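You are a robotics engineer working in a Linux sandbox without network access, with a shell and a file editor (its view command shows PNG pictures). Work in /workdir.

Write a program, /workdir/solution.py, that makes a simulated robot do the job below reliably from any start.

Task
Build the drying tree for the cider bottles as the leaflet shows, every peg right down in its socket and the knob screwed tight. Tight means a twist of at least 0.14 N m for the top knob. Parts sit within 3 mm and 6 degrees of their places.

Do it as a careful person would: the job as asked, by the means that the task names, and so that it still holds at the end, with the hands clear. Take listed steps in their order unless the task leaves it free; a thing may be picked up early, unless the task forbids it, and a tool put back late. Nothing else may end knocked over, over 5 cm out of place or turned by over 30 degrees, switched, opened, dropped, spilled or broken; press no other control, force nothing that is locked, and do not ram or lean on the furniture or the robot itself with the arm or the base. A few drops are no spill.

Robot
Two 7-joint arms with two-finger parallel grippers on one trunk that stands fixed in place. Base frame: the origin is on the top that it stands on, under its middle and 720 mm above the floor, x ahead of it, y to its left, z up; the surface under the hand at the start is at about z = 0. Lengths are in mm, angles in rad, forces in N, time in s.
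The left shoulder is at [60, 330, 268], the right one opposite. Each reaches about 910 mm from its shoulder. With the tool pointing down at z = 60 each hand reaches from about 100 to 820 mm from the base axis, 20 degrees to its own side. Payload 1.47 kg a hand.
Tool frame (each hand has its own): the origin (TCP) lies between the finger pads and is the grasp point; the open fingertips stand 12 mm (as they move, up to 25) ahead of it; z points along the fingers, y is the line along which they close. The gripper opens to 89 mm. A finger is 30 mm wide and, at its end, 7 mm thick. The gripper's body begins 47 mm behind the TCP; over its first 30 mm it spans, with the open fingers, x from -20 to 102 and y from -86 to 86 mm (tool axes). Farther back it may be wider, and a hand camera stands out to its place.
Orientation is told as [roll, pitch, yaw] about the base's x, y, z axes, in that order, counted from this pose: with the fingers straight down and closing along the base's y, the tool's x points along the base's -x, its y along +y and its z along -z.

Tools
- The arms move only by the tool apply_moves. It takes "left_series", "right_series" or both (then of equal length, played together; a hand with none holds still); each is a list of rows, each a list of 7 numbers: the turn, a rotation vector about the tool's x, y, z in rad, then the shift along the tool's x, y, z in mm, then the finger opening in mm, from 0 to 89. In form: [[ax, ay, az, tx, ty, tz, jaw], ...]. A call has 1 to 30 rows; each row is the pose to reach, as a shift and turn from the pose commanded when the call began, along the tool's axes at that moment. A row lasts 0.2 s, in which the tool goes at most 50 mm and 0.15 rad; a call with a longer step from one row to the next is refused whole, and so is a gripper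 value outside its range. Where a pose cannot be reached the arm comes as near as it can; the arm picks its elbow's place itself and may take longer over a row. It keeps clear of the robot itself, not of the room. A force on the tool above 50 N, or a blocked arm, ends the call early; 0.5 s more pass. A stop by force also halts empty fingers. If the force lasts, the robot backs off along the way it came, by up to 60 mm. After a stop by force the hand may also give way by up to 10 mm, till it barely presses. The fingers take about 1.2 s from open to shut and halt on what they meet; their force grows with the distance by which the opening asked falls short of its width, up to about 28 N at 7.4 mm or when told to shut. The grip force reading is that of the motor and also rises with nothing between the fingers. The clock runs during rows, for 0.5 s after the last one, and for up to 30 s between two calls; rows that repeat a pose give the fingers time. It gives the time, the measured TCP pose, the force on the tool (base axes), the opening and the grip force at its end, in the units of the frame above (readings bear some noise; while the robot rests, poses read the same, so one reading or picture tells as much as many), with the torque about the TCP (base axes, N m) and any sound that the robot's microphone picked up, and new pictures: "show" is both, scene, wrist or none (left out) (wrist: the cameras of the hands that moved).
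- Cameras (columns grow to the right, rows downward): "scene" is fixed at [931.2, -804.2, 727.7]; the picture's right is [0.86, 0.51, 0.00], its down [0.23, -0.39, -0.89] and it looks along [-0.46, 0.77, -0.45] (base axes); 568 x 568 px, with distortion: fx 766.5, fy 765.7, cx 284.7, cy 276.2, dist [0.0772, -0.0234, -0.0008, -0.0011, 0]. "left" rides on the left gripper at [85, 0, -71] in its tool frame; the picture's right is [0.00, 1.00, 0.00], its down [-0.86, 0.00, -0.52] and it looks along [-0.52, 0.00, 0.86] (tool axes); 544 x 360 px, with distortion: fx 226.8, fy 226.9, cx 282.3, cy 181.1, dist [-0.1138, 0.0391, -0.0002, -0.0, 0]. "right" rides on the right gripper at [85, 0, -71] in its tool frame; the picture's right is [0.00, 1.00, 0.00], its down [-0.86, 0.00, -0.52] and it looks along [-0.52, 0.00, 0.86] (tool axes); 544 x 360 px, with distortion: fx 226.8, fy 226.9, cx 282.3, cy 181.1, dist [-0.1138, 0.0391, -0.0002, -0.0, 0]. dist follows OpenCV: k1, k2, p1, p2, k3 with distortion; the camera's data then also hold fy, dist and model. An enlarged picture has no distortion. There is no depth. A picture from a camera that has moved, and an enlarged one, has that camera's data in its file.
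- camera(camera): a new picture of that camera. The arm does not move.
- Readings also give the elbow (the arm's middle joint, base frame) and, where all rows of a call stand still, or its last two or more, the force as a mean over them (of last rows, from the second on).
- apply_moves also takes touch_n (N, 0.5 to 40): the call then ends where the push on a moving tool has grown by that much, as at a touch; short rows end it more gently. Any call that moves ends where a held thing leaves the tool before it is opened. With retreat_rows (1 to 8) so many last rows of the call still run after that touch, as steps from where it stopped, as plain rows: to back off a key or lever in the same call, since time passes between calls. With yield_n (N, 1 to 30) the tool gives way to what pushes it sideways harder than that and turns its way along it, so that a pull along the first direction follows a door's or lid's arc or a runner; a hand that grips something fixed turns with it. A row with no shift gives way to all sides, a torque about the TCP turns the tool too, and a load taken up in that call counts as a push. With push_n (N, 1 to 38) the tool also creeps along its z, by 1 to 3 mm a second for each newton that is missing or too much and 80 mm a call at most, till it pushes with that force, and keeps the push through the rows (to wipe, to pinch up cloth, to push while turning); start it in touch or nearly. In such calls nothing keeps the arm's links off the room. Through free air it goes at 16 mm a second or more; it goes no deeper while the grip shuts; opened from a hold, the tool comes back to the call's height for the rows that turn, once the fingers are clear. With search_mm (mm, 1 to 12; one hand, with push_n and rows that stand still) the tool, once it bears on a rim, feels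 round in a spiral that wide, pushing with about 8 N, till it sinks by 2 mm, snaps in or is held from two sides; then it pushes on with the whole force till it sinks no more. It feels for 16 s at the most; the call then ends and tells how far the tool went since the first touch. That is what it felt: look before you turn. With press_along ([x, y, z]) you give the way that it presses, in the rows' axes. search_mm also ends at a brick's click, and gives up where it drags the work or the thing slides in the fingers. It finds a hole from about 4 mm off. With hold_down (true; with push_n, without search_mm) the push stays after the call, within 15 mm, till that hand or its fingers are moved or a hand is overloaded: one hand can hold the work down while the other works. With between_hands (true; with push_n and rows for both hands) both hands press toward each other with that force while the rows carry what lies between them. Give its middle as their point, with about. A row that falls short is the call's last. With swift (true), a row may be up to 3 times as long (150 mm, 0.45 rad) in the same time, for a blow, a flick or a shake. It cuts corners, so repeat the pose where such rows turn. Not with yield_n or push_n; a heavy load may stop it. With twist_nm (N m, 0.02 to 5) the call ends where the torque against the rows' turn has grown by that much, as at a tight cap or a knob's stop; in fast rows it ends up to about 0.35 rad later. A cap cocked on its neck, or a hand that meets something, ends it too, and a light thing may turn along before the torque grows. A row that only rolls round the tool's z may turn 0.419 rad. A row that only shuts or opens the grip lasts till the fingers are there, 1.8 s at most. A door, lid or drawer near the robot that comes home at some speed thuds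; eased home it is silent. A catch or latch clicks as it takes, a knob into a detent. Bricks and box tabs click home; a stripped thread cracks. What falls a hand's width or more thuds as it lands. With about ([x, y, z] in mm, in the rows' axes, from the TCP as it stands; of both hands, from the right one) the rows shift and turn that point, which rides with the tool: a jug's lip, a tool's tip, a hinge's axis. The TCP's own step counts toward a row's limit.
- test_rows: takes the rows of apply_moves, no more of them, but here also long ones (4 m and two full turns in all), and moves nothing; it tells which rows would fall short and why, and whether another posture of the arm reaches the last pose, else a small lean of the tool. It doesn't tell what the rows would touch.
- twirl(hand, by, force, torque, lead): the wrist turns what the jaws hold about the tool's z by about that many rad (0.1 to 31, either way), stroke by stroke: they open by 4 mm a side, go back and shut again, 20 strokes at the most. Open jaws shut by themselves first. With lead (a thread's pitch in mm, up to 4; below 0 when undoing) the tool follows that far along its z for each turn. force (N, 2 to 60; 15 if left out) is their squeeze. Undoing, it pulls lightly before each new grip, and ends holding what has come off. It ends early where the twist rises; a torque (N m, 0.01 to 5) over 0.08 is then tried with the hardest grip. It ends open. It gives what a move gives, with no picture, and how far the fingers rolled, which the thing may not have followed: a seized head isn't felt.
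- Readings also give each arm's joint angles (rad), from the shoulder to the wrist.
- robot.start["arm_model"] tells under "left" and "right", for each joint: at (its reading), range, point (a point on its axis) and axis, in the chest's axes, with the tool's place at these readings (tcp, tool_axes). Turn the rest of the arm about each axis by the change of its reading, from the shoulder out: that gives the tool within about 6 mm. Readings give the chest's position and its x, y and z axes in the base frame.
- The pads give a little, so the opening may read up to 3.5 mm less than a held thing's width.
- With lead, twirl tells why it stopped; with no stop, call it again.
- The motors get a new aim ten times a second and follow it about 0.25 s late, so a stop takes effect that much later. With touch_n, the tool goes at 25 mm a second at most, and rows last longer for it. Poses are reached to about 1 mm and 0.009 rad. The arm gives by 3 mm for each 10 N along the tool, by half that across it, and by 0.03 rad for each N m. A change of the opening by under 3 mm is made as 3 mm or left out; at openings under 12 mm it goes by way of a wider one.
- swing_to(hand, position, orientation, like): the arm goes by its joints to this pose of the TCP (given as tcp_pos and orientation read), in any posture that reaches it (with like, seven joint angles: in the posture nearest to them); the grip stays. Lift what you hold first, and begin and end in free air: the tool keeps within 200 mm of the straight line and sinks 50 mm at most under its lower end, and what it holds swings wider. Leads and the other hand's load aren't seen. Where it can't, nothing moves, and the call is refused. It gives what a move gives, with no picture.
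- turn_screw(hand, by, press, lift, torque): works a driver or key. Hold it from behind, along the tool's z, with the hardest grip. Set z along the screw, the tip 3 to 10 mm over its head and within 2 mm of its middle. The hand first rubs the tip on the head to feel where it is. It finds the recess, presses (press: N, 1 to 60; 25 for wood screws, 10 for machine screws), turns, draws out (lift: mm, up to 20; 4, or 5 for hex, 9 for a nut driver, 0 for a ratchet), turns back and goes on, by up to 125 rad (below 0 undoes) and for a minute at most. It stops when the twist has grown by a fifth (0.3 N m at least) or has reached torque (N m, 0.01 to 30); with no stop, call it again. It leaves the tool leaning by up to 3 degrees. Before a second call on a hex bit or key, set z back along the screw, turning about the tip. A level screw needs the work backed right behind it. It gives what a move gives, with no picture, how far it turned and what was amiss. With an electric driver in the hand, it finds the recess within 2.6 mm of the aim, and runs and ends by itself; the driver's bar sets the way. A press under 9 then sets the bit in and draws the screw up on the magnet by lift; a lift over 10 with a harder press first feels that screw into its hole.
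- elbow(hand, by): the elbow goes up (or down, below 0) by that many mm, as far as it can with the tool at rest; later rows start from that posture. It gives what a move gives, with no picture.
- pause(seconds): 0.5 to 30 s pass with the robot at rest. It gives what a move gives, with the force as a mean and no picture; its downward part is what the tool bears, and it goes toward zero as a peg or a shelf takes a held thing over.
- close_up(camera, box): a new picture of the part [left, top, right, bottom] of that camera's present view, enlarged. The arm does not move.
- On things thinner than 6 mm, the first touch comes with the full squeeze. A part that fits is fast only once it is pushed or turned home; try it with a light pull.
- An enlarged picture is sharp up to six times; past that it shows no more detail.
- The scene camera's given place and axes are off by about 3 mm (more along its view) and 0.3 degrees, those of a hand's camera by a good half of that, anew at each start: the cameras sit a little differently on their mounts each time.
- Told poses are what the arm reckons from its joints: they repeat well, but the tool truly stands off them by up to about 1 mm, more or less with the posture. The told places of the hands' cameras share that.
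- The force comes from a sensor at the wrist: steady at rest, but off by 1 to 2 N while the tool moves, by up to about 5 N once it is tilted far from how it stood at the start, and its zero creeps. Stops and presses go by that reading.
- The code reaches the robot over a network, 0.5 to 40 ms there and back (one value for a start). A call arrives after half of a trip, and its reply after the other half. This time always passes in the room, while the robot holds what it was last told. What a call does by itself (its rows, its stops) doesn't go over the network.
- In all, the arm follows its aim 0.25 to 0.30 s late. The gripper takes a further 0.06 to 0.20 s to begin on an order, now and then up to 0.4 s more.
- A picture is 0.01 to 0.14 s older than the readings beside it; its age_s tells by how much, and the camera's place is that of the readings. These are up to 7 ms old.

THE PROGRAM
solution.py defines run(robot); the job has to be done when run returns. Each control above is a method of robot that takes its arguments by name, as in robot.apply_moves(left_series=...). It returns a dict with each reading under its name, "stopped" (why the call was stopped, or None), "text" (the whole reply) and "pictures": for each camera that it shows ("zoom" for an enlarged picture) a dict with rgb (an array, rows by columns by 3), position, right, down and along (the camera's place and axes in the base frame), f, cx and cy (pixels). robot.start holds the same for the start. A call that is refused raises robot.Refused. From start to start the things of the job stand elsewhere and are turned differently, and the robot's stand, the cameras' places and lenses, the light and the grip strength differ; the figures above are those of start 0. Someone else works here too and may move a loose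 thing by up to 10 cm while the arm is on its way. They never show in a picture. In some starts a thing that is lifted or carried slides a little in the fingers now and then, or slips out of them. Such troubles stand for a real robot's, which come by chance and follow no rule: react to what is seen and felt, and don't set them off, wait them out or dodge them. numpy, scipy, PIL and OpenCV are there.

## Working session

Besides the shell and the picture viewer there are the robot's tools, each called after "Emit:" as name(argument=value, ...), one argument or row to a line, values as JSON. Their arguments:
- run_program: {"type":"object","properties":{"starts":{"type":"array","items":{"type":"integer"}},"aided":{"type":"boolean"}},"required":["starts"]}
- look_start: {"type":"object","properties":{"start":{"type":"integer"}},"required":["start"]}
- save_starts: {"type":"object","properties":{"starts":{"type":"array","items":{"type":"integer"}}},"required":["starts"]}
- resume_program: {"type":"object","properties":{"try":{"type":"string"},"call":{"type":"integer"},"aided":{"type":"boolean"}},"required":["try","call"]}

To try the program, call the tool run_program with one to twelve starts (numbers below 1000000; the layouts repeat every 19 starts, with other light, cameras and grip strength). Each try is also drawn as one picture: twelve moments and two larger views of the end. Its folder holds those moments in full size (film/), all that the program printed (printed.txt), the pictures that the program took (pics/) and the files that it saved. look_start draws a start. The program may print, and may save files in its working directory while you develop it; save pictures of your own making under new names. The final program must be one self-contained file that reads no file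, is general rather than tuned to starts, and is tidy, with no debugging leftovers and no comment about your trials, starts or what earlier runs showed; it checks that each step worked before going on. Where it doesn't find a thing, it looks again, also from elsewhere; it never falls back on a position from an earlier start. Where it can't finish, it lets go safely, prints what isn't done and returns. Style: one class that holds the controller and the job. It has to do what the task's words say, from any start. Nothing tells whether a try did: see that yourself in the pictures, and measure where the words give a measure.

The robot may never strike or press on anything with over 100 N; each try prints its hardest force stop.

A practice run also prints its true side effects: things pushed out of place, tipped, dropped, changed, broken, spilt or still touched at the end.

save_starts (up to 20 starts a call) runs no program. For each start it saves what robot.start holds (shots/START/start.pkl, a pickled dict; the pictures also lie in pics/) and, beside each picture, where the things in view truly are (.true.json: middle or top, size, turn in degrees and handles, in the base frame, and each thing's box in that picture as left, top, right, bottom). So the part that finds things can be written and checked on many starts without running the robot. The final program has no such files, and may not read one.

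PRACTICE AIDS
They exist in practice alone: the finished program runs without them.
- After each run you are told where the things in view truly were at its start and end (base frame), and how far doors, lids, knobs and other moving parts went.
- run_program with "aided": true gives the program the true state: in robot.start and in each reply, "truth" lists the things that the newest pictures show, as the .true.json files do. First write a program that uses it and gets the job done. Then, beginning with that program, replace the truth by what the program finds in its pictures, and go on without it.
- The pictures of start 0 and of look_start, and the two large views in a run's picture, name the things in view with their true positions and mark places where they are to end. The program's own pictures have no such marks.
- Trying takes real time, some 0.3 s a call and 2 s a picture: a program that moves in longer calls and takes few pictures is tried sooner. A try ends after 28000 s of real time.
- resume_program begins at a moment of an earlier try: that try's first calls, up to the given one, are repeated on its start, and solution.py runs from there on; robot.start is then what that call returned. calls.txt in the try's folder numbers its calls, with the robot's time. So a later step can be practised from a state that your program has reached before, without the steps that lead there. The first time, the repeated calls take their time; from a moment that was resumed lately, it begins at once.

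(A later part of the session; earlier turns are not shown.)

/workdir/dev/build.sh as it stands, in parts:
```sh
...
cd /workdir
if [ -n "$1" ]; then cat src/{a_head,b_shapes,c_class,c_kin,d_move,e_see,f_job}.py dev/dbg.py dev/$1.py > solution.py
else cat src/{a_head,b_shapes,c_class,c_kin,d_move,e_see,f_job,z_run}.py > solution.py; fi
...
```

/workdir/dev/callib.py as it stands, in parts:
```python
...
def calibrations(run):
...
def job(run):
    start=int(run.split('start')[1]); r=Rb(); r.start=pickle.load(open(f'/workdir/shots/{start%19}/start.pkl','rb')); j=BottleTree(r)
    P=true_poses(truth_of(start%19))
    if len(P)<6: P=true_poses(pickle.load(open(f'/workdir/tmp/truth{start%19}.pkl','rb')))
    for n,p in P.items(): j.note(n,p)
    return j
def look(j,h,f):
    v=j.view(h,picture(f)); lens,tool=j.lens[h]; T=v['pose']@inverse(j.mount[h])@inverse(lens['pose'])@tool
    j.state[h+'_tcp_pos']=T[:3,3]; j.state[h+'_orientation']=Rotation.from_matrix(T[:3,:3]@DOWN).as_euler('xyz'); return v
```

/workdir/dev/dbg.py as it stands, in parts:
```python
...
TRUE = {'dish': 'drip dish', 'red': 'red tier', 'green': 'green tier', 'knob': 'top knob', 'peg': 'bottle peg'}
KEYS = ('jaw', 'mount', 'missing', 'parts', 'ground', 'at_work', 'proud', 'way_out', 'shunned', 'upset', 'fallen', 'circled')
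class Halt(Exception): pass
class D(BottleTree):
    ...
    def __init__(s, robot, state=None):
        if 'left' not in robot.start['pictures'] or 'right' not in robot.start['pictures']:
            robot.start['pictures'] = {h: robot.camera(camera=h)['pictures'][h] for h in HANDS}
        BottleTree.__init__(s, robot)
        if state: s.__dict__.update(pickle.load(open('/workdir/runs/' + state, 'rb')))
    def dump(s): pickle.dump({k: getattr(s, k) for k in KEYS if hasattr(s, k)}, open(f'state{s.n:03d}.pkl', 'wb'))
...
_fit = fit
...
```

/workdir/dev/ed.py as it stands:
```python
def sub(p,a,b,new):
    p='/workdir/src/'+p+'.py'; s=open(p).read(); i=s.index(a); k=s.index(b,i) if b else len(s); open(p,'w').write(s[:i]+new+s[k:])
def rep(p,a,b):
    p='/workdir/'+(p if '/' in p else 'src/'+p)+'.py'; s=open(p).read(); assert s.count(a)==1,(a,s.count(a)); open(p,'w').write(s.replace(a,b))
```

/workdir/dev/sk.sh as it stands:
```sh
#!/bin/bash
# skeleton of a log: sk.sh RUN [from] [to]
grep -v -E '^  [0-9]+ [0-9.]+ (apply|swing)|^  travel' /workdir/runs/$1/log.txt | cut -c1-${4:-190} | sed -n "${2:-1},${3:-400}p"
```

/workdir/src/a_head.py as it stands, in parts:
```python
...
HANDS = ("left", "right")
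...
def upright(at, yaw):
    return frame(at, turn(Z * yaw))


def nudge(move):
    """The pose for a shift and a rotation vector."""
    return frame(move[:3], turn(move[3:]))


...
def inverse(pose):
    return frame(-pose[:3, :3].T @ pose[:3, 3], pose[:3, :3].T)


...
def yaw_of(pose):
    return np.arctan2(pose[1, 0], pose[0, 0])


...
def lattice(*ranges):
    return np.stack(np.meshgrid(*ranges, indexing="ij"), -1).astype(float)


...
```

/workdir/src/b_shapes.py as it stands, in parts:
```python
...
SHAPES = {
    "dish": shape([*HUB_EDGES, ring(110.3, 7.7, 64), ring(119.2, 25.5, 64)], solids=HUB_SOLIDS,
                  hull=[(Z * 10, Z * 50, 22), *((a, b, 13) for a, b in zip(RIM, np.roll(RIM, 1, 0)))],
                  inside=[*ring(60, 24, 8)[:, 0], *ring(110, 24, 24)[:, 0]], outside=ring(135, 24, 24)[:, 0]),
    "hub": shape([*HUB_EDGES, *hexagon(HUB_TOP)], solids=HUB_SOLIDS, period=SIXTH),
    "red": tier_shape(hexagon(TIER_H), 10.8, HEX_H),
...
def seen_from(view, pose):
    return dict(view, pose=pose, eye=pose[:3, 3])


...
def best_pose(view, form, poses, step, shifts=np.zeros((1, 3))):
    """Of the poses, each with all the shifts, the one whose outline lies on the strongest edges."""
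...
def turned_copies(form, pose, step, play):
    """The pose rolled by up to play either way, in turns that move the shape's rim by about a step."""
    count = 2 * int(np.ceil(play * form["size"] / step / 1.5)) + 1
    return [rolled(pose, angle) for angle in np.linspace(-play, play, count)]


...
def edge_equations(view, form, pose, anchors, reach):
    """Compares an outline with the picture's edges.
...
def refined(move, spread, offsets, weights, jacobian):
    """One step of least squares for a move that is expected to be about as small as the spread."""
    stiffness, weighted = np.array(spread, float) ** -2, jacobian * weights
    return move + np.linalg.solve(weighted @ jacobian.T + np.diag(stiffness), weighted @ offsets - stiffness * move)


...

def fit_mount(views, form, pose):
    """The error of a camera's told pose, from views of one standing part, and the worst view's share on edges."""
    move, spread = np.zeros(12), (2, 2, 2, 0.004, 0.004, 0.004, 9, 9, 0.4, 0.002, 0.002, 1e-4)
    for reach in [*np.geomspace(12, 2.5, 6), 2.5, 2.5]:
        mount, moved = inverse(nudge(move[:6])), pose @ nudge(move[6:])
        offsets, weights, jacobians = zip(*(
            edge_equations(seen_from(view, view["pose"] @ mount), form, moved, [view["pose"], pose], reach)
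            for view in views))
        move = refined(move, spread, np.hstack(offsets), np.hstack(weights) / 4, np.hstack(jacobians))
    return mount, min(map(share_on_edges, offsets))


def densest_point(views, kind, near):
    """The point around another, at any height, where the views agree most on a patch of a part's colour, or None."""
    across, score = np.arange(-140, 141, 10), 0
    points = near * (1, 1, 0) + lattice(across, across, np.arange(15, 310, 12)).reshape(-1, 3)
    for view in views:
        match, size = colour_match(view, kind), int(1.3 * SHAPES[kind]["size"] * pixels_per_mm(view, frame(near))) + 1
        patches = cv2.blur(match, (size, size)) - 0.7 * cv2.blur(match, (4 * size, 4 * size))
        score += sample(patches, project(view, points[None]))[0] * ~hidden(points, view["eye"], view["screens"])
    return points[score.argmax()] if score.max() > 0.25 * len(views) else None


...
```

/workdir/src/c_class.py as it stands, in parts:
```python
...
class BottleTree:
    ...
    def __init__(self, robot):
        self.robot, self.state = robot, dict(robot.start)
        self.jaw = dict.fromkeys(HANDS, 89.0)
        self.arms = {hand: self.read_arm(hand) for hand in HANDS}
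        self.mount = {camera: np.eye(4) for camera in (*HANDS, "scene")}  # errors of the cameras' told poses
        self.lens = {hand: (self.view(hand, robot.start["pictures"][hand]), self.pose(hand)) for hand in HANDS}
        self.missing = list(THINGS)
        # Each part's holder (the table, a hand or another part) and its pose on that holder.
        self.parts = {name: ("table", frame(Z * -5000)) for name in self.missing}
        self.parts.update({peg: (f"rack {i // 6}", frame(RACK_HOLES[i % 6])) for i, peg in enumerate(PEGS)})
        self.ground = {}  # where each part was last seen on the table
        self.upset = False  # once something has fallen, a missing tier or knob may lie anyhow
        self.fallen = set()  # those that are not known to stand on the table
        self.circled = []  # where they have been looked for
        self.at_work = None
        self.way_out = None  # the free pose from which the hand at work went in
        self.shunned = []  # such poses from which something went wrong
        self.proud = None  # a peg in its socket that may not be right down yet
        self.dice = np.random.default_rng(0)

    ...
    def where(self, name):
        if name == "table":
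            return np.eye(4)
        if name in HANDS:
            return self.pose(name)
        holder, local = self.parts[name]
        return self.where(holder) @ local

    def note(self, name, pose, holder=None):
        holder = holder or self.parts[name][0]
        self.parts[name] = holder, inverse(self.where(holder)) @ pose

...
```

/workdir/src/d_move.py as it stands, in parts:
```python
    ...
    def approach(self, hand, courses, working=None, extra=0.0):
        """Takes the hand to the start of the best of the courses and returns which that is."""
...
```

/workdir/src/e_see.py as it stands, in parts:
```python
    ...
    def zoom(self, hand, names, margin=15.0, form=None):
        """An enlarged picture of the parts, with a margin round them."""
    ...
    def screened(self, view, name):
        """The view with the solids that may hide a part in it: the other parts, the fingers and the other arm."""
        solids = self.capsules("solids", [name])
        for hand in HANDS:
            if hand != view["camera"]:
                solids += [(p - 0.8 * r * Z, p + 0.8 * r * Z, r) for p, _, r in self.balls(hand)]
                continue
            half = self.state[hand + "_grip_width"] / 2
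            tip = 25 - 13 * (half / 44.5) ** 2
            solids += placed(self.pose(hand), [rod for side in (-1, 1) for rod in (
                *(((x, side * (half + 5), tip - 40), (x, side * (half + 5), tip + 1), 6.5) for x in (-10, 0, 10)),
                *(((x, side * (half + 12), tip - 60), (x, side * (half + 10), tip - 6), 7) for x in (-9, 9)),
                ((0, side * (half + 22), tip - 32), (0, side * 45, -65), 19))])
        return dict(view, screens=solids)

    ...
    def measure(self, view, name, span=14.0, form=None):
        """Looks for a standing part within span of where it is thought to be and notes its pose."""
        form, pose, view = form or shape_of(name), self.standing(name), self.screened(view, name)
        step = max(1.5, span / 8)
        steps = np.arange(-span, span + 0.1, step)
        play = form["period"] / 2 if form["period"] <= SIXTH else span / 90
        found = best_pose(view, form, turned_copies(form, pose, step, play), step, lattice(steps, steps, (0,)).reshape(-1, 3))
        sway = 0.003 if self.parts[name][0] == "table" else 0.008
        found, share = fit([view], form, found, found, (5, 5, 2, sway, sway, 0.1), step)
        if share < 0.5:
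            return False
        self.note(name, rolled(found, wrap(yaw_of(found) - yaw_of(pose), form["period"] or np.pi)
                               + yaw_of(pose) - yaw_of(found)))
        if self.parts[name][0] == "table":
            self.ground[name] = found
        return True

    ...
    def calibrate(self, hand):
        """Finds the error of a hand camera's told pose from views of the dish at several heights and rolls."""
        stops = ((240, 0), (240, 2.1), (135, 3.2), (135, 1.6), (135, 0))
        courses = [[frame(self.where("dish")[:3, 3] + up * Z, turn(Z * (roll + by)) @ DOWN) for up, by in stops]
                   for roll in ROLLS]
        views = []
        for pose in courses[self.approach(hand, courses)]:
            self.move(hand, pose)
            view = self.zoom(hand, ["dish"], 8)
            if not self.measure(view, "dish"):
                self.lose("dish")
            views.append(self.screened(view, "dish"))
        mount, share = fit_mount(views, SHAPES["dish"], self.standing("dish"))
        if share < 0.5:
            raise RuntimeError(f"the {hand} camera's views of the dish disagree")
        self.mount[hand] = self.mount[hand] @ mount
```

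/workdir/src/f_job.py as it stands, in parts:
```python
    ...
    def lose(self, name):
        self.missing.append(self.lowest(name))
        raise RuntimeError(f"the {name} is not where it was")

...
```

```bash
cd /workdir && exec 2>&1; python - <<'EOF'
exec(open('dev/ed.py').read())
sub('b_shapes','def fit_mount','def densest_point','''def fit_mount(views, form, sightings):
    """The error of a camera's told pose, from views of one part on the table and where each of them puts it.

    Also returns the part's pose, and the share of its outline that is on edges in the worst view.
    """
    rows = np.vstack([np.hstack([view["pose"][:3, :3], np.eye(3)[:, :2]]) for view in views])
    shifts = np.linalg.lstsq(rows, np.hstack([seen[:3, 3] for seen in sightings]), rcond=None)[0]
    pose, move = upright((*shifts[3:], 0), yaw_of(sightings[0])), np.r_[shifts[:3], np.zeros(9)]
    spread = (2, 2, 3, 0.004, 0.004, 0.004, 9, 9, 0.4, 0.002, 0.002, 1e-4)
    for reach in [*np.geomspace(7, 2.5, 6), 2.5, 2.5]:
        mount, moved = inverse(nudge(move[:6])), pose @ nudge(move[6:])
        offsets, weights, jacobians = zip(*(
            edge_equations(seen_from(view, view["pose"] @ mount), form, moved, [view["pose"], pose], reach)
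            for view in views))
        move = refined(move, spread, np.hstack(offsets), np.hstack(weights) / 4, np.hstack(jacobians))
    return mount, moved, min(map(share_on_edges, offsets))


''')
rep('e_see','''        found = best_pose(view, form, turned_copies(form, pose, step, play), step, lattice(steps, steps, (0,)).reshape(-1, 3))
''','''        heights = (0,) if view["camera"] in self.calibrated else np.linspace(-9, 9, 7)
        shifts = lattice(steps, steps, heights).reshape(-1, 3)
        found = best_pose(view, form, turned_copies(form, pose, step, play), step, shifts)
''')
sub('e_see','        views = []\n        for pose in courses[self.approach',None,'''        views, sightings = [], []
        for pose in courses[self.approach(hand, courses)]:
            self.move(hand, pose)
            view = self.zoom(hand, ["dish"], 12)
            if not self.measure(view, "dish", 17):
                self.lose("dish")
            views.append(self.screened(view, "dish"))
            sightings.append(self.where("dish"))
        mount, dish, share = fit_mount(views, SHAPES["dish"], sightings)
        if share < 0.5:
            raise RuntimeError(f"the {hand} camera's views of the dish disagree")
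        self.note("dish", dish)
        self.mount[hand] = mount
        self.calibrated.add(hand)
''')
rep('c_class','''  # errors of the cameras' told poses
''','''  # errors of the cameras' told poses
        self.calibrated = set()  # the cameras for which that is known
''')
rep('f_job','''        for hand in HANDS:
            self.calibrate(hand)
''','''        for hand in HANDS:
            if hand not in self.calibrated:
                self.calibrate(hand)
''')
rep('dev/dbg',"KEYS = ('jaw', 'mount',","KEYS = ('jaw', 'calibrated', 'mount',")
rep('dev/dbg',"        if state: s.__dict__","        if state: s.calibrated = set(HANDS); s.__dict__")
EOF
cat > dev/t_cal.py <<'EOF'
exec(open('/workdir/dev/callib.py').read())
rng=np.random.default_rng(1); SH=[]; _fit=fit
def fit(*a):
    r=_fit(*a); SH.append(r[1]); return r
for run in sys.argv[1:]:
    for h,guess,files,true,line in calibrations(run):
        if not files: continue
        out=[]; first=None
        for trial in range(3):
            j=job(run); j.note('dish',upright(true*(1,1,0)+np.r_[rng.normal(size=2)*3,0],0)); views=[];seen=[];sh=[]
            if trial:
                if first is None: break
                j.mount[h]=first@nudge(np.r_[rng.choice([-1,1],3)*(3.5,3.5,7),rng.normal(size=3)*0.005])
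            t0=time.time()
            for f in files:
                v=look(j,h,f); j.measure(v,'dish',17); sh.append(SH[-1]); views.append(j.screened(v,'dish')); seen.append(j.where('dish'))
            if len(files)<5: out.append('min %.2f'%min(sh)); break
            m,d,share=fit_mount(views,SHAPES['dish'],seen); m=j.mount[h]@m
            if not trial: first=m; out.append(f'min {min(sh):.2f} sh {share:.2f} m {m[:3,3]} err {d[:3,3]-true*(1,1,0)} old {line[6:26] if line.startswith("mount") else "FAIL"}')
            else: out.append(f'| {min(sh):.2f} {share:.2f} d {np.linalg.norm(m[:3,3]-first[:3,3]):.1f}')
        print(run[5:],h[0],*out,flush=True)
EOF
OMP_NUM_THREADS=1 python dev/t_cal.py runs/030_start{136,144,145,149} > tmp/cal1.txt & OMP_NUM_THREADS=1 python dev/t_cal.py runs/029_* runs/030_start{133,134,135,137,146,150,151} > tmp/cal2.txt; wait; cat tmp/cal1.txt tmp/cal2.txt
```

```text
030_start136 l min 0.94
030_start136 l min 0.93 sh 0.94 m [ 2.05 -0.31 -6.05] err [-0.2   0.7  -0.09] old FAIL | 0.93 0.93 d 0.4 | 0.92 0.94 d 0.5
030_start136 l min 0.95
030_start136 l min 0.94 sh 0.94 m [ 2.04  0.01 -5.97] err [-0.22  0.68 -0.08] old FAIL | 0.93 0.94 d 0.2 | 0.94 0.94 d 1.1
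030_start136 l min 0.94 sh 0.94 m [ 1.88 -0.45 -5.97] err [-0.07  0.55 -0.08] old FAIL | 0.93 0.94 d 0.5 | 0.94 0.94 d 0.7
030_start136 l min 0.94 sh 0.94 m [ 1.87 -0.28 -5.98] err [-0.24  0.59 -0.08] old FAIL | 0.94 0.94 d 0.6 | 0.93 0.94 d 0.3
030_start136 l min 0.95 sh 0.95 m [ 1.95 -0.12 -6.08] err [-0.17  0.64 -0.08] old [ 1.5   1.54 -4.45]  | 0.95 0.95 d 0.4 | 0.95 0.95 d 0.5
030_start136 r min 0.93 sh 0.93 m [-1.24 -0.35  0.34] err [0.65 0.03 0.01] old [-1.25 -0.35  0.35]  | 0.93 0.93 d 0.5 | 0.93 0.92 d 0.4
030_start144 l min 0.08
030_start144 l min 0.94 sh 0.88 m [-0.62 -1.52 -0.87] err [ 1.06 -0.29  0.01] old [-0.62 -1.53 -0.85]  | 0.96 0.91 d 0.6 | 0.94 0.85 d 0.4
030_start144 r min 0.95 sh 0.95 m [-0.07  0.26 -1.95] err [-0.03  0.07 -0.03] old [-0.07  0.24 -1.91]  | 0.96 0.96 d 0.3 | 0.95 0.95 d 1.4
030_start145 l min 0.94 sh 0.94 m [-3.71 -0.12 -1.66] err [-1.37  0.51 -0.03] old FAIL | 0.94 0.94 d 0.3 | 0.94 0.94 d 0.3
030_start145 l min 0.94 sh 0.89 m [-3.77  0.35 -1.59] err [-1.31  0.43 -0.03] old FAIL | 0.93 0.89 d 0.4 | 0.94 0.89 d 0.6
030_start145 l min 0.93 sh 0.94 m [-3.61  0.03 -1.56] err [-1.41  0.45 -0.02] old FAIL | 0.93 0.93 d 0.2 | 0.94 0.93 d 0.2
030_start145 l min 0.93 sh 0.93 m [-3.74 -0.14 -1.75] err [-1.46  0.46 -0.02] old FAIL | 0.93 0.93 d 0.1 | 0.93 0.91 d 1.5
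030_start145 l min 0.95 sh 0.95 m [-3.51 -0.39 -1.81] err [-1.45  0.41 -0.02] old FAIL | 0.94 0.94 d 0.6 | 0.95 0.95 d 0.5
030_start145 l min 0.93 sh 0.93 m [-3.55  0.06 -1.52] err [-1.39  0.45 -0.02] old FAIL | 0.93 0.93 d 0.5 | 0.92 0.94 d 0.7
030_start145 l min 0.95 sh 0.94 m [-3.44 -0.48 -1.76] err [-1.46  0.44 -0.02] old FAIL | 0.95 0.94 d 0.3 | 0.95 0.94 d 0.5
030_start145 l min 0.95 sh 0.93 m [-4.16  0.11 -1.59] err [-1.42  0.46 -0.02] old FAIL | 0.95 0.94 d 0.1 | 0.94 0.92 d 1.3
030_start149 l min 0.96
030_start149 l min 0.95
030_start149 l min 0.95
030_start149 l min 0.95
030_start149 l min 0.95
030_start149 l min 0.70
030_start149 l min 0.95
030_start149 l min 0.94
029_start119 l min 0.94 sh 0.93 m [1.31 2.26 3.77] err [-1.22 -0.43  0.01] old [1.32 2.28 3.7 ] [ 0 | 0.94 0.93 d 0.3 | 0.94 0.93 d 0.2
029_start119 r min 0.94 sh 0.94 m [ 2.25 -0.56 -0.76] err [-0.46  0.15  0.  ] old [ 2.24 -0.57 -0.74]  | 0.94 0.94 d 0.3 | 0.94 0.94 d 0.4
029_start120 l min 0.93 sh 0.92 m [-0.08 -0.5   2.56] err [0.81 1.49 0.05] old [-0.08 -0.48  2.51]  | 0.93 0.93 d 0.8 | 0.93 0.93 d 0.3
029_start120 r min 0.94 sh 0.94 m [-1.   -1.68  2.96] err [-0.65  1.34  0.09] old [-1.   -1.67  2.91]  | 0.94 0.94 d 0.6 | 0.93 0.94 d 0.6
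029_start121 l min 0.94 sh 0.92 m [ 2.9  -1.51 -0.34] err [1.74 1.52 0.03] old [ 2.08 -0.94  0.25]  | 0.93 0.93 d 0.5 | 0.93 0.93 d 0.5
029_start121 r min 0.93 sh 0.93 m [ 1.49  0.79 -0.63] err [ 0.29  0.78 -0.02] old [ 1.48  0.79 -0.61]  | 0.93 0.93 d 0.4 | 0.93 0.93 d 0.3
029_start122 l min 0.90 sh 0.90 m [ 0.03 -0.28  2.72] err [ 0.75 -0.34  0.05] old [ 0.02 -0.26  2.66]  | 0.91 0.91 d 0.5 | 0.92 0.90 d 0.2
029_start122 r min 0.95 sh 0.95 m [-1.4  -0.39 -3.82] err [-0.28  0.18 -0.05] old [-1.4  -0.43 -3.74]  | 0.95 0.95 d 0.2 | 0.95 0.95 d 0.3
029_start123 l min 0.93 sh 0.93 m [0.04 0.68 2.85] err [0.83 1.19 0.02] old [0.04 0.7  2.79] [-0 | 0.93 0.89 d 0.7 | 0.93 0.91 d 0.7
029_start123 r min 0.95 sh 0.95 m [ 0.2   0.76 -1.29] err [ 0.87  0.45 -0.03] old [ 0.2   0.76 -1.27]  | 0.95 0.95 d 0.3 | 0.95 0.95 d 0.6
029_start124 l min 0.95 sh 0.95 m [ 1.94 -2.65  0.47] err [0.02 1.35 0.07] old [ 1.9  -2.5   0.57]  | 0.96 0.95 d 0.5 | 0.95 0.94 d 0.1
029_start124 r min 0.94 sh 0.94 m [-1.28  2.54 -0.92] err [ 0.1   0.25 -0.06] old [-1.28  2.53 -0.9 ]  | 0.95 0.94 d 0.4 | 0.94 0.94 d 0.3
029_start128 l min 0.94 sh 0.93 m [1.05 0.81 0.76] err [-0.05 -0.09 -0.01] old [1.04 0.8  0.74] [-0 | 0.94 0.93 d 0.8 | 0.94 0.94 d 1.1
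029_start128 r min 0.94 sh 0.95 m [0.33 0.95 0.68] err [ 0.19 -0.26 -0.  ] old [0.33 0.96 0.67] [-2 | 0.95 0.94 d 0.9 | 0.94 0.94 d 0.8
029_start129 l min 0.94 sh 0.91 m [ 0.56 -0.77 -0.24] err [-1.36  0.27  0.01] old [ 0.56 -0.76 -0.24]  | 0.94 0.91 d 0.2 | 0.94 0.91 d 0.3
029_start129 r min 0.95 sh 0.95 m [ 0.44 -0.35 -0.04] err [-0.45  0.58  0.  ] old [ 0.44 -0.35 -0.04]  | 0.95 0.95 d 0.4 | 0.95 0.95 d 0.1
030_start133 l min 0.96 sh 0.95 m [0.59 0.22 1.06] err [0.58 0.59 0.02] old [0.59 0.23 1.04] [-1 | 0.97 0.95 d 0.2 | 0.96 0.96 d 0.6
030_start133 r min 0.93 sh 0.95 m [-0.47  0.47  0.56] err [-0.84 -0.5  -0.  ] old [-0.47  0.48  0.55]  | 0.94 0.94 d 0.5 | 0.93 0.95 d 0.5
030_start134 l min 0.95 sh 0.95 m [ 2.26 -0.28  4.15] err [-0.3  -0.78  0.08] old [ 2.25 -0.25  4.07]  | 0.94 0.94 d 0.6 | 0.95 0.94 d 0.5
030_start134 r min 0.94 sh 0.94 m [-0.93  2.16 -2.32] err [-0.97 -0.15 -0.08] old [-0.93  2.14 -2.28]  | 0.94 0.93 d 0.4 | 0.94 0.94 d 0.6
030_start135 l min 0.95 sh 0.93 m [-0.52 -0.59  4.11] err [-0.67  0.83  0.07] old [-0.5  -0.56  4.03]  | 0.96 0.93 d 0.4 | 0.95 0.93 d 0.5
030_start135 r min 0.92 sh 0.92 m [0.5  0.7  0.17] err [-0.16  0.03 -0.01] old [0.5  0.69 0.16] [-3 | 0.93 0.93 d 0.3 | 0.93 0.93 d 0.7
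030_start137 l min 0.94 sh 0.94 m [-0.99 -0.8   1.49] err [0.99 0.55 0.04] old [-1.   -0.8   1.46]  | 0.94 0.94 d 0.9 | 0.94 0.94 d 0.7
030_start146 l min 0.93 sh 0.90 m [-1.14  1.29  0.83] err [ 0.22 -0.89 -0.03] old [-1.13  1.3   0.81]  | 0.93 0.91 d 0.7 | 0.93 0.91 d 0.7
030_start146 r min 0.89 sh 0.88 m [ 0.58  0.68 -4.54] err [-0.52 -0.39 -0.08] old [ 0.47  1.67 -3.42]  | 0.89 0.88 d 0.8 | 0.87 0.87 d 0.7
030_start150 l min 0.96 sh 0.96 m [-0.99 -0.73  2.6 ] err [0.98 0.29 0.05] old [-1.   -0.71  2.55]  | 0.95 0.95 d 0.5 | 0.96 0.96 d 0.7
030_start150 r min 0.94 sh 0.94 m [0.28 0.98 1.11] err [ 0.25  0.07 -0.  ] old [0.28 0.98 1.09] [ 0 | 0.94 0.94 d 0.5 | 0.94 0.94 d 0.9
030_start151 l min 0.00 sh 0.94 m [ 0.23 -0.56  2.52] err [-0.61  0.42  0.05] old [ 0.22 -0.56  2.46]  | 0.94 0.94 d 0.5 | 0.00 0.94 d 0.3
030_start151 r min 0.93 sh 0.93 m [0.64 1.15 0.79] err [-0.27  0.23 -0.01] old [0.64 1.15 0.78] [-0 | 0.94 0.93 d 0.2 | 0.93 0.93 d 0.3
```

```bash
cd /workdir && exec 2>&1; dev/sk.sh 030_start144 1 24 | grep -A6 'calibrate left' | head -8; OMP_NUM_THREADS=1 python - <<'EOF'
exec(open('/workdir/dev/callib.py').read())
SH=[]; _fit=fit
def fit(*a):
    r=_fit(*a); SH.append((r[1],a[2][:3,3],r[0][:3,3])); return r
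run='runs/030_start151'
h,guess,files,true,line=list(calibrations(run))[0]
rng=np.random.default_rng(0)
for t in range(12):
    j=job(run); j.note('dish',upright(true*(1,1,0)+np.r_[rng.normal(size=2)*3,0],0)); SH.clear()
    for f in files:
        v=look(j,h,f); j.measure(v,'dish',17)
    print([ '%.2f'%s[0] for s in SH], [s[1:] for s in SH if s[0]<0.8], true)
EOF
```

```text
14 t=6.9 calibrate left
  18 measure dish True share 0.96 [395.68 134.86   0.02] yaw 0.0 moved [-0.25 -0.01  0.62] err [ 1.61 -0.06  0.02] yaw -9.0 tilt 0.2/0
  20 measure dish True share 0.94 [394.66 134.57  -0.67] yaw 0.0 moved [-1.02 -0.29 -0.69] err [ 0.55 -0.47 -0.67] yaw -9.0 tilt 0.2/0
  22 measure dish True share 0.95 [392.06 139.87  -0.07] yaw 0.0 moved [-2.6  5.3  0.6] err [  5.99 -16.24  -0.07] yaw -8.0 tilt 0.2/0
  24 measure dish False share 0.15 [392.06 139.87  -0.07] yaw 0.0 moved [0. 0. 0.] err [ 32.99 -83.24  -0.07] yaw -9.0 tilt 0.2/0
24 FAIL in calibrate: the dish is not where it was
24 t=27.5 back_out
--
['0.00', '0.95', '0.95', '0.95', '0.95'] [(array([428.48,  27.59,   0.  ]), array([428.48,  27.59,   0.  ]))] [428.1   27.99   0.  ]
['0.00', '0.95', '0.95', '0.95', '0.95'] [(array([430.02,  28.3 ,   0.  ]), array([430.02,  28.3 ,   0.  ]))] [428.1   27.99   0.  ]
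['0.00', '0.95', '0.94', '0.95', '0.95'] [(array([426.49,  29.07,   0.  ]), array([426.49,  29.07,   0.  ]))] [428.1   27.99   0.  ]
['0.00', '0.95', '0.95', '0.95', '0.95'] [(array([432.01,  30.83,   0.  ]), array([432.01,  30.83,   0.  ]))] [428.1   27.99   0.  ]
['0.00', '0.95', '0.94', '0.95', '0.95'] [(array([425.99,  24.19,   0.  ]), array([425.99,  24.19,   0.  ]))] [428.1   27.99   0.  ]
['0.00', '0.95', '0.95', '0.95', '0.95'] [(array([426.23,  28.11,   0.  ]), array([426.23,  28.11,   0.  ]))] [428.1   27.99   0.  ]
['0.00', '0.95', '0.95', '0.95', '0.95'] [(array([421.12,  27.33,   0.  ]), array([421.12,  27.33,   0.  ]))] [428.1   27.99   0.  ]
['0.00', '0.95', '0.95', '0.95', '0.95'] [(array([424.36,  25.79,   0.  ]), array([424.36,  25.79,   0.  ]))] [428.1   27.99   0.  ]
['0.00', '0.95', '0.95', '0.95', '0.95'] [(array([426.47,  27.04,   0.  ]), array([426.47,  27.04,   0.  ]))] [428.1   27.99   0.  ]
['0.00', '0.95', '0.95', '0.95', '0.95'] [(array([429.33,  31.12,   0.  ]), array([429.33,  31.12,   0.  ]))] [428.1   27.99   0.  ]
['0.00', '0.95', '0.95', '0.95', '0.95'] [(array([427.71,  32.09,   0.  ]), array([427.71,  32.09,   0.  ]))] [428.1   27.99   0.  ]
['0.00', '0.95', '0.95', '0.95', '0.95'] [(array([426.1 ,  29.04,   0.  ]), array([426.1 ,  29.04,   0.  ]))] [428.1   27.99   0.  ]
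```

```bash
cd /workdir && exec 2>&1; grep -n -E 'leant|blocked' runs/0{2[2-9],30}_*/log.txt | cut -c1-330; echo; grep -n -E '^ *(29[5-9]|30[0-9]|31[0-9]|32[0-5]) ' runs/030_start133/log.txt | cut -c1-330; ls runs/030_start133/state*; ls runs/030_start133/film
```

```text
runs/022_start19/log.txt:442:  306 644.9 swing l  [352.7, 289.1, 510.7] [-1.119, -0.358, 1.733] F [-0.7, 0.2, -0.4] w 12.0 26.6 ['the left upper arm leant on something, up to 8 N']
runs/022_start19/log.txt:443:  307 646.3 swing l  [279.6, 190.0, 610.8] [-1.342, 0.07, 1.297] F [-0.8, 0.4, 0.4] w 12.0 26.9 ['the left upper arm leant on something, up to 58 N', 'hardest press of base, trunk or arm so far: 57 N', 'stops so far: 1', 'stopped (left hand): the arm was blocked (upper arm on something outside)']
runs/022_start19/log.txt:444:307 FAIL in bring: the left arm was stopped (stopped (left hand): the arm was blocked (upper arm on something outside); the commanded pose is now the measured one)
runs/022_start19/log.txt:445:307 FAIL in put_peg: the left arm was stopped (stopped (left hand): the arm was blocked (upper arm on something outside); the commanded pose is now the measured one)
runs/022_start19/log.txt:450:  308 648.5 swing l  [254.9, 100.3, 321.2] [-0.337, -0.52, 1.88] F [0.0, -0.1, -0.3] w 12.0 27.1 ['the left upper arm leant on something, up to 48 N', 'hardest press of base, trunk or arm so far: 57 N', 'stops so far: 1']
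runs/022_start19/log.txt:499:  339 697.9 apply l {'touch_n': 16} [207.8, 192.4, 272.1] [-0.543, -0.281, 1.422] F [-1.3, -1.0, 1.5] w 12.0 26.6 ['the left upper arm leant on something, up to 13 N', 'hardest press of base, trunk or arm so far: 57 N', 'stops so far: 1', 'stopped in row 26 (left hand): TOUCH']
runs/022_start19/log.txt:502:  340 699.3 apply l  [207.3, 193.0, 270.8] [-0.536, -0.288, 1.421] F [0.0, 0.1, -0.1] w 35.6 0.0 ['the left upper arm leant on something, up to 12 N', 'hardest press of base, trunk or arm so far: 57 N', 'stops so far: 1']
runs/022_start19/log.txt:503:  341 700.6 apply l  [161.2, 178.4, 341.4] [-0.536, -0.288, 1.421] F [0.0, -0.5, -0.2] w 35.6 0.0 ['the left upper arm leant on something, up to 10 N', 'hardest press of base, trunk or arm so far: 57 N', 'stops so far: 1']
runs/022_start19/log.txt:507:  343 705.1 swing l  [138.1, 236.1, 424.1] [-0.611, 0.169, 1.792] F [0.2, 0.7, 0.5] w 35.6 0.0 ['the left upper arm leant on something, up to 64 N', 'hardest press of base, trunk or arm so far: 61 N', 'stops so far: 2', 'stopped (left hand): the arm was blocked (upper arm on something outside)']
runs/022_start19/log.txt:508:343 FAIL in fetch: the left arm was stopped (stopped (left hand): the arm was blocked (upper arm on something outside); the commanded pose is now the measured one)
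runs/022_start19/log.txt:509:343 FAIL in put_peg: the left arm was stopped (stopped (left hand): the arm was blocked (upper arm on something outside); the commanded pose is now the measured one)
runs/022_start19/log.txt:514:  344 708.1 apply l  [136.6, 233.9, 422.7] [-0.614, 0.157, 1.789] F [-0.1, 0.1, 0.3] w 35.6 0.0 ['the left upper arm leant on something, up to 56 N', 'hardest press of base, trunk or arm so far: 61 N', 'stops so far: 2']
runs/022_start19/log.txt:515:  345 709.1 swing l  [136.3, 233.6, 423.3] [-0.606, 0.163, 1.794] F [0.2, -0.1, 0.4] w 35.6 0.1 ['the left upper arm leant on something, up to 55 N', 'hardest press of base, trunk or arm so far: 61 N', 'stops so far: 3', 'stopped (left hand): the arm was blocked (upper arm on something outside)']
runs/022_start19/log.txt:516:345 FAIL in fetch: the left arm was stopped (stopped (left hand): the arm was blocked (upper arm on something outside); the commanded pose is now the measured one)
runs/022_start19/log.txt:517:345 FAIL in put_peg: the left arm was stopped (stopped (left hand): the arm was blocked (upper arm on something outside); the commanded pose is now the measured one)
runs/022_start19/log.txt:522:  346 711.6 apply l  [136.4, 233.3, 423.0] [-0.606, 0.161, 1.794] F [0.1, -0.3, 0.4] w 35.6 0.1 ['the left upper arm leant on something, up to 19 N', 'hardest press of base, trunk or arm so far: 61 N', 'stops so far: 3']
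runs/022_start19/log.txt:523:  347 713.7 swing l  [226.9, 176.6, 442.7] [-0.604, -0.007, 2.325] F [-0.2, -0.6, -0.2] w 35.6 0.0 ['the left upper arm leant on something, up to 18 N', 'hardest press of base, trunk or arm so far: 61 N', 'stops so far: 3']
runs/027_start19/log.txt:219:  148 264.8 swing l  [136.1, 179.7, 314.9] [-0.03, 0.003, 1.925] F [0.0, -0.2, -0.1] w 88.9 0.1 ['the left upper arm leant on something, up to 27 N', 'stops so far: 2, the hardest at 57 N', 'stopped (left hand): the arm was blocked (upper arm on something outside)']
runs/027_start19/log.txt:221:  149 266.5 swing l  [257.3, 124.9, 389.8] [0.002, -0.002, 2.618] F [-0.7, -0.4, -0.2] w 88.9 0.0 ['the left upper arm leant on something, up to 10 N', 'stops so far: 2, the hardest at 57 N']
runs/027_start19/log.txt:349:  244 393.3 swing l  [133.4, 177.5, 311.3] [-0.024, 0.003, 1.895] F [0.1, -0.4, -0.1] w 88.9 0.0 ['the left upper arm leant on something, up to 35 N', 'stops so far: 3, the hardest at 57 N', 'stopped (left hand): the arm was blocked (upper arm on something outside)']
runs/027_start19/log.txt:351:  245 395.1 swing l  [256.5, 126.2, 389.9] [-0.002, 0.002, 2.618] F [0.0, 0.1, 0.0] w 88.9 0.1 ['the left upper arm leant on something, up to 18 N', 'stops so far: 3, the hardest at 57 N']
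runs/027_start19/log.txt:479:  340 524.7 swing l  [132.2, 177.7, 309.9] [-0.023, 0.004, 1.89] F [0.1, 0.0, -0.6] w 88.9 0.1 ['the left upper arm leant on something, up to 34 N', 'stops so far: 4, the hardest at 57 N', 'stopped (left hand): the arm was blocked (upper arm on something outside)']
runs/027_start19/log.txt:481:  341 527.3 swing l  [256.0, 125.4, 390.1] [0.002, 0.003, 2.616] F [0.1, -0.3, -0.1] w 88.9 0.0 ['the left upper arm leant on something, up to 20 N', 'stops so far: 4, the hardest at 57 N']
runs/027_start19/log.txt:543:  387 590.9 swing l  [136.8, 153.7, 259.7] [-0.005, -0.002, 1.044] F [0.4, -0.3, 0.1] w 88.9 0.1 ['the left upper arm leant on something, up to 7 N', 'stops so far: 4, the hardest at 57 N']
runs/027_start19/log.txt:547:  390 594.4 swing l  [274.4, 143.8, 390.0] [0.004, -0.002, 2.089] F [0.2, -0.3, -0.1] w 88.9 0.0 ['the left upper arm leant on something, up to 4 N', 'stops so far: 4, the hardest at 57 N']
runs/027_start32/log.txt:492:  357 721.0 swing l  [312.8, 211.8, 566.2] [-0.934, -0.534, 1.258] F [0.5, -0.5, 0.5] w 88.8 0.1 ['the left upper arm leant on something, up to 53 N', 'hardest press of base, trunk or arm so far: 51 N', 'stops so far: 1', 'stopped (left hand): the arm was blocked (upper arm on something outside)']
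runs/027_start32/log.txt:495:  358 723.3 swing l  [219.8, 448.3, 260.3] [-0.003, -0.002, 1.049] F [0.9, -0.3, 0.7] w 88.8 0.0 ['the left upper arm leant on something, up to 39 N', 'hardest press of base, trunk or arm so far: 51 N', 'stops so far: 1']
runs/027_start32/log.txt:572:  407 789.8 swing l  [193.3, 99.6, 292.4] [0.285, 0.084, 3.089] F [0.5, -0.2, 0.7] w 88.8 0.1 ['the left upper arm leant on something, up to 53 N', 'hardest press of base, trunk or arm so far: 51 N', 'stops so far: 2', 'stopped (left hand): the arm was blocked (upper arm on something outside)']
runs/027_start32/log.txt:578:  409 791.1 swing l  [400.1, 133.4, 425.0] [0.609, 0.276, -2.654] F [0.3, -0.3, 0.6] w 88.8 0.0 ['the left upper arm leant on something, up to 43 N', 'hardest press of base, trunk or arm so far: 51 N', 'stops so far: 2']
runs/027_start32/log.txt:587:  419 804.6 swing l  [159.5, 225.5, 260.0] [0.0, -0.003, -0.002] F [0.6, 0.0, 0.8] w 88.8 0.1 ['the left upper arm leant on something, up to 23 N', 'hardest press of base, trunk or arm so far: 51 N', 'stops so far: 2']
runs/027_start32/log.txt:643:  460 889.8 apply l {'touch_n': 5} [64.3, 858.7, 69.7] [-0.004, 0.606, -2.935] F [0.6, -0.5, 0.7] w 58.9 0.1 ['the left forearm leant on something, up to 8 N', 'hardest press of base, trunk or arm so far: 51 N', 'stops so far: 2']
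runs/030_start133/log.txt:452:  311 618.9 swing l  [191.3, 154.1, 415.4] [-0.632, -0.122, 1.539] F [2.3, 0.9, -1.2] w 12.2 28.3 ['the left upper arm leant on something, up to 49 N', 'hardest press of base, trunk or arm so far: 45 N', 'stops so far: 1', 'stopped (left hand): the arm was blocked (upper arm on something outside)']
runs/030_start133/log.txt:453:311 FAIL in bring: the left arm was stopped (stopped (left hand): the arm was blocked (upper arm on something outside); the commanded pose is now the measured one)
runs/030_start133/log.txt:454:311 FAIL in put_peg: the left arm was stopped (stopped (left hand): the arm was blocked (upper arm on something outside); the commanded pose is now the measured one)
runs/030_start133/log.txt:458:  312 620.7 swing l  [260.4, 114.5, 326.8] [-0.346, -0.522, 1.89] F [0.6, -1.8, -2.3] w 12.2 27.7 ['the left upper arm leant on something, up to 29 N', 'hardest press of base, trunk or arm so far: 45 N', 'stops so far: 1']
runs/030_start146/log.txt:408:  280 610.5 swing l  [146.8, 290.3, 328.5] [-0.297, 0.234, 2.621] F [-0.6, 2.5, -1.1] w 12.0 26.9 ['the left upper arm leant on something, up to 13 N']

429:  295 596.0 apply l  [245.5, 307.1, 353.7] [0.288, -0.049, 2.733] F [0.7, 0.0, -0.6] w 35.5 0.1 
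430:  296 measure green True share 0.88 [292.69 221.44 165.14] yaw -46.8 moved [ 0.05 -0.15  0.2 ] err [ 0.5   0.34 -0.36] yaw 0.2 tilt 0.2/0
431:  296 sits True share 0.86 err [0.52 0.12 0.29] yaw  tilt 35.1/36
432:296 t=596.0 put_peg green
433:296 t=596.0 fetch peg 3 left 0.0
434:  297 599.4 apply l  [245.4, 307.0, 353.4] [0.288, -0.049, 2.733] F [0.6, -0.1, -0.6] w 35.5 0.1 
435:  298 600.8 swing l  [264.0, 461.7, 245.6] [0.002, -0.007, -2.674] F [0.5, 0.0, -0.9] w 35.5 0.1 
436:  299 601.7 swing l  [264.2, 460.6, 195.9] [-0.002, -0.005, -2.674] F [0.4, -0.1, -1.0] w 35.5 0.1 
438:  300 602.7 apply l  [264.4, 461.8, 196.2] [-0.004, 0.005, -2.676] F [0.6, -0.3, -0.9] w 35.5 0.0 
439:  301 measure rack 0 True share 0.83 [290.2  459.26  -0.7 ] yaw 86.8 moved [ 0.21 -0.33 -0.67] 
440:  301 lean peg 3 share 0.87 err [-0.05  0.76 -0.7 ] yaw  tilt 0.3/0
441:  302 604.0 apply l  [262.9, 460.0, 155.4] [0.007, 0.0, -2.675] F [0.6, -0.1, -0.6] w 35.5 0.1 
442:  303 measure rack 0 True share 0.85 [290.25 459.3   -0.76] yaw 86.8 moved [ 0.04  0.04 -0.06] 
443:  303 lean peg 3 share 0.90 err [-0.03  0.87 -0.82] yaw  tilt 0.3/0
444:  304 605.0 apply l  [263.5, 460.5, 150.6] [0.005, 0.008, -2.676] F [0.4, -0.3, -0.6] w 35.5 0.0 
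445:  305 607.5 apply l {'touch_n': 6} [264.4, 461.3, 109.6] [-0.003, 0.007, -2.676] F [0.5, 0.0, -0.9] w 35.5 0.0 
446:  306 609.1 apply l  [264.4, 461.3, 109.5] [-0.003, 0.007, -2.676] F [0.4, -0.6, -0.9] w 12.2 27.8 
447:  307 610.4 apply l  [264.1, 460.9, 144.8] [-0.003, 0.007, -2.676] F [0.7, -0.2, -1.0] w 12.2 10.8 
448:  308 611.9 apply l  [264.0, 461.0, 249.9] [-0.003, 0.007, -2.676] F [0.5, -0.1, -0.9] w 12.2 28.0 
449:308 t=611.9 bring left peg 3 green
450:  309 614.0 swing l  [358.8, 686.6, 511.0] [-0.206, 0.454, -2.356] F [0.9, -1.1, -1.8] w 12.2 27.9 
451:  310 617.4 swing l  [187.7, 63.9, 558.9] [-0.749, 0.218, 1.819] F [3.1, 1.4, -1.3] w 12.2 27.9 
452:  311 618.9 swing l  [191.3, 154.1, 415.4] [-0.632, -0.122, 1.539] F [2.3, 0.9, -1.2] w 12.2 28.3 ['the left upper arm leant on something, up to 49 N', 'hardest press of base, trunk or arm so far: 45 N', 'stops so far: 1', 'stopped (left hand): the arm was blocked (upper arm on something outside)']
453:311 FAIL in bring: the left arm was stopped (stopped (left hand): the arm was blocked (upper arm on something outside); the commanded pose is now the measured one)
454:311 FAIL in put_peg: the left arm was stopped (stopped (left hand): the arm was blocked (upper arm on something outside); the commanded pose is now the measured one)
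455:311 t=618.9 back_out
456:311 t=618.9 put_peg green
457:311 t=618.9 bring left peg 3 green
458:  312 620.7 swing l  [260.4, 114.5, 326.8] [-0.346, -0.522, 1.89] F [0.6, -1.8, -2.3] w 12.2 27.7 ['the left upper arm leant on something, up to 29 N', 'hardest press of base, trunk or arm so far: 45 N', 'stops so far: 1']
460:  313 621.6 apply l  [260.7, 114.8, 327.8] [-0.345, -0.517, 1.892] F [0.6, -1.5, -2.2] w 12.2 28.0 ['hardest press of base, trunk or arm so far: 45 N', 'stops so far: 1']
461:  314 load peg 3  shares [0.93 0.93] slid [-0.57 -0.5  -0.99] [ 0.21 -0.54  0.09] err [0.2  0.16 0.44] yaw  tilt 35.6/35
462:  314 measure green True share 0.88 [292.44 221.17 165.15] yaw -46.9 moved [-0.26 -0.28  0.01] err [ 0.32  0.26 -0.35] yaw 0.1 tilt 0.1/0
463:  315 623.0 apply l  [260.4, 115.9, 300.7] [-0.332, -0.51, 1.885] F [0.8, -1.7, -1.7] w 12.2 27.9 ['hardest press of base, trunk or arm so far: 45 N', 'stops so far: 1']
464:315 t=623.0 push_down left 16
465:  316 628.3 apply l {'touch_n': 16} [266.8, 135.4, 271.3] [-0.333, -0.508, 1.885] F [0.2, -2.6, -0.1] w 12.2 28.2 ['hardest press of base, trunk or arm so far: 45 N', 'stops so far: 1', 'stopped in row 24 (left hand): TOUCH']
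467:316 t=628.3 release left peg 3 green
468:  317 629.7 apply l  [266.8, 135.3, 271.3] [-0.333, -0.508, 1.885] F [0.4, -1.6, -1.6] w 35.5 0.1 ['hardest press of base, trunk or arm so far: 45 N', 'stops so far: 1']
469:  318 631.0 apply l  [251.7, 88.7, 341.2] [-0.333, -0.508, 1.885] F [0.6, -1.3, -1.7] w 35.5 0.0 ['hardest press of base, trunk or arm so far: 45 N', 'stops so far: 1']
470:  319 measure green True share 0.92 [292.47 221.11 165.32] yaw -45.7 moved [ 0.03 -0.06  0.17] err [ 0.43  0.1  -0.18] yaw 0.3 tilt 0.0/0
471:  319 sits True share 0.80 err [0.   1.3  0.51] yaw  tilt 35.0/36
472:319 t=631.0 put_peg green
473:319 t=631.0 fetch peg 10 right 0.0
474:  320 634.0 apply r  [300.3, -569.7, 420.2] [0.004, 0.0, 2.358] F [0.5, 0.6, 0.0] w 35.8 0.1 ['hardest press of base, trunk or arm so far: 45 N', 'stops so far: 1']
475:  321 635.0 swing l  [252.2, 89.0, 381.0] [-0.333, -0.506, 1.885] F [0.6, -1.4, -1.6] w 35.5 0.0 ['hardest press of base, trunk or arm so far: 45 N', 'stops so far: 1']
476:  322 637.9 swing l  [300.9, 570.6, 420.0] [0.002, 0.002, -2.358] F [0.6, -0.2, -0.6] w 35.5 0.0 ['hardest press of base, trunk or arm so far: 45 N', 'stops so far: 1']
478:  323 640.8 swing r  [262.3, 7.2, 245.5] [0.002, 0.0, -2.327] F [0.7, 0.6, -0.2] w 35.8 0.0 ['hardest press of base, trunk or arm so far: 45 N', 'stops so far: 1']
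479:  324 641.7 swing r  [262.8, 7.0, 195.3] [0.002, -0.002, -2.327] F [0.6, 0.4, -0.3] w 35.8 0.2 ['hardest press of base, trunk or arm so far: 45 N', 'stops so far: 1']
481:  325 642.6 apply r  [263.0, 6.8, 195.5] [0.002, 0.0, -2.329] F [0.7, 0.4, -0.1] w 35.8 0.1 ['hardest press of base, trunk or arm so far: 45 N', 'stops so far: 1']
runs/030_start133/state000.pkl
runs/030_start133/state038.pkl
runs/030_start133/state058.pkl
runs/030_start133/state091.pkl
runs/030_start133/state113.pkl
runs/030_start133/state133.pkl
runs/030_start133/state154.pkl
runs/030_start133/state177.pkl
runs/030_start133/state198.pkl
runs/030_start133/state205.pkl
runs/030_start133/state207.pkl
runs/030_start133/state226.pkl
runs/030_start133/state273.pkl
runs/030_start133/state296.pkl
runs/030_start133/state311.pkl
runs/030_start133/state319.pkl
runs/030_start133/state344.pkl
runs/030_start133/state368.pkl
runs/030_start133/state389.pkl
runs/030_start133/state410.pkl
00_0s.png
01_31s.png
02_57s.png
03_101s.png
04_129s.png
05_187s.png
06_234s.png
07_323s.png
08_418s.png
09_593s.png
10_698s.png
11_788s.png
```

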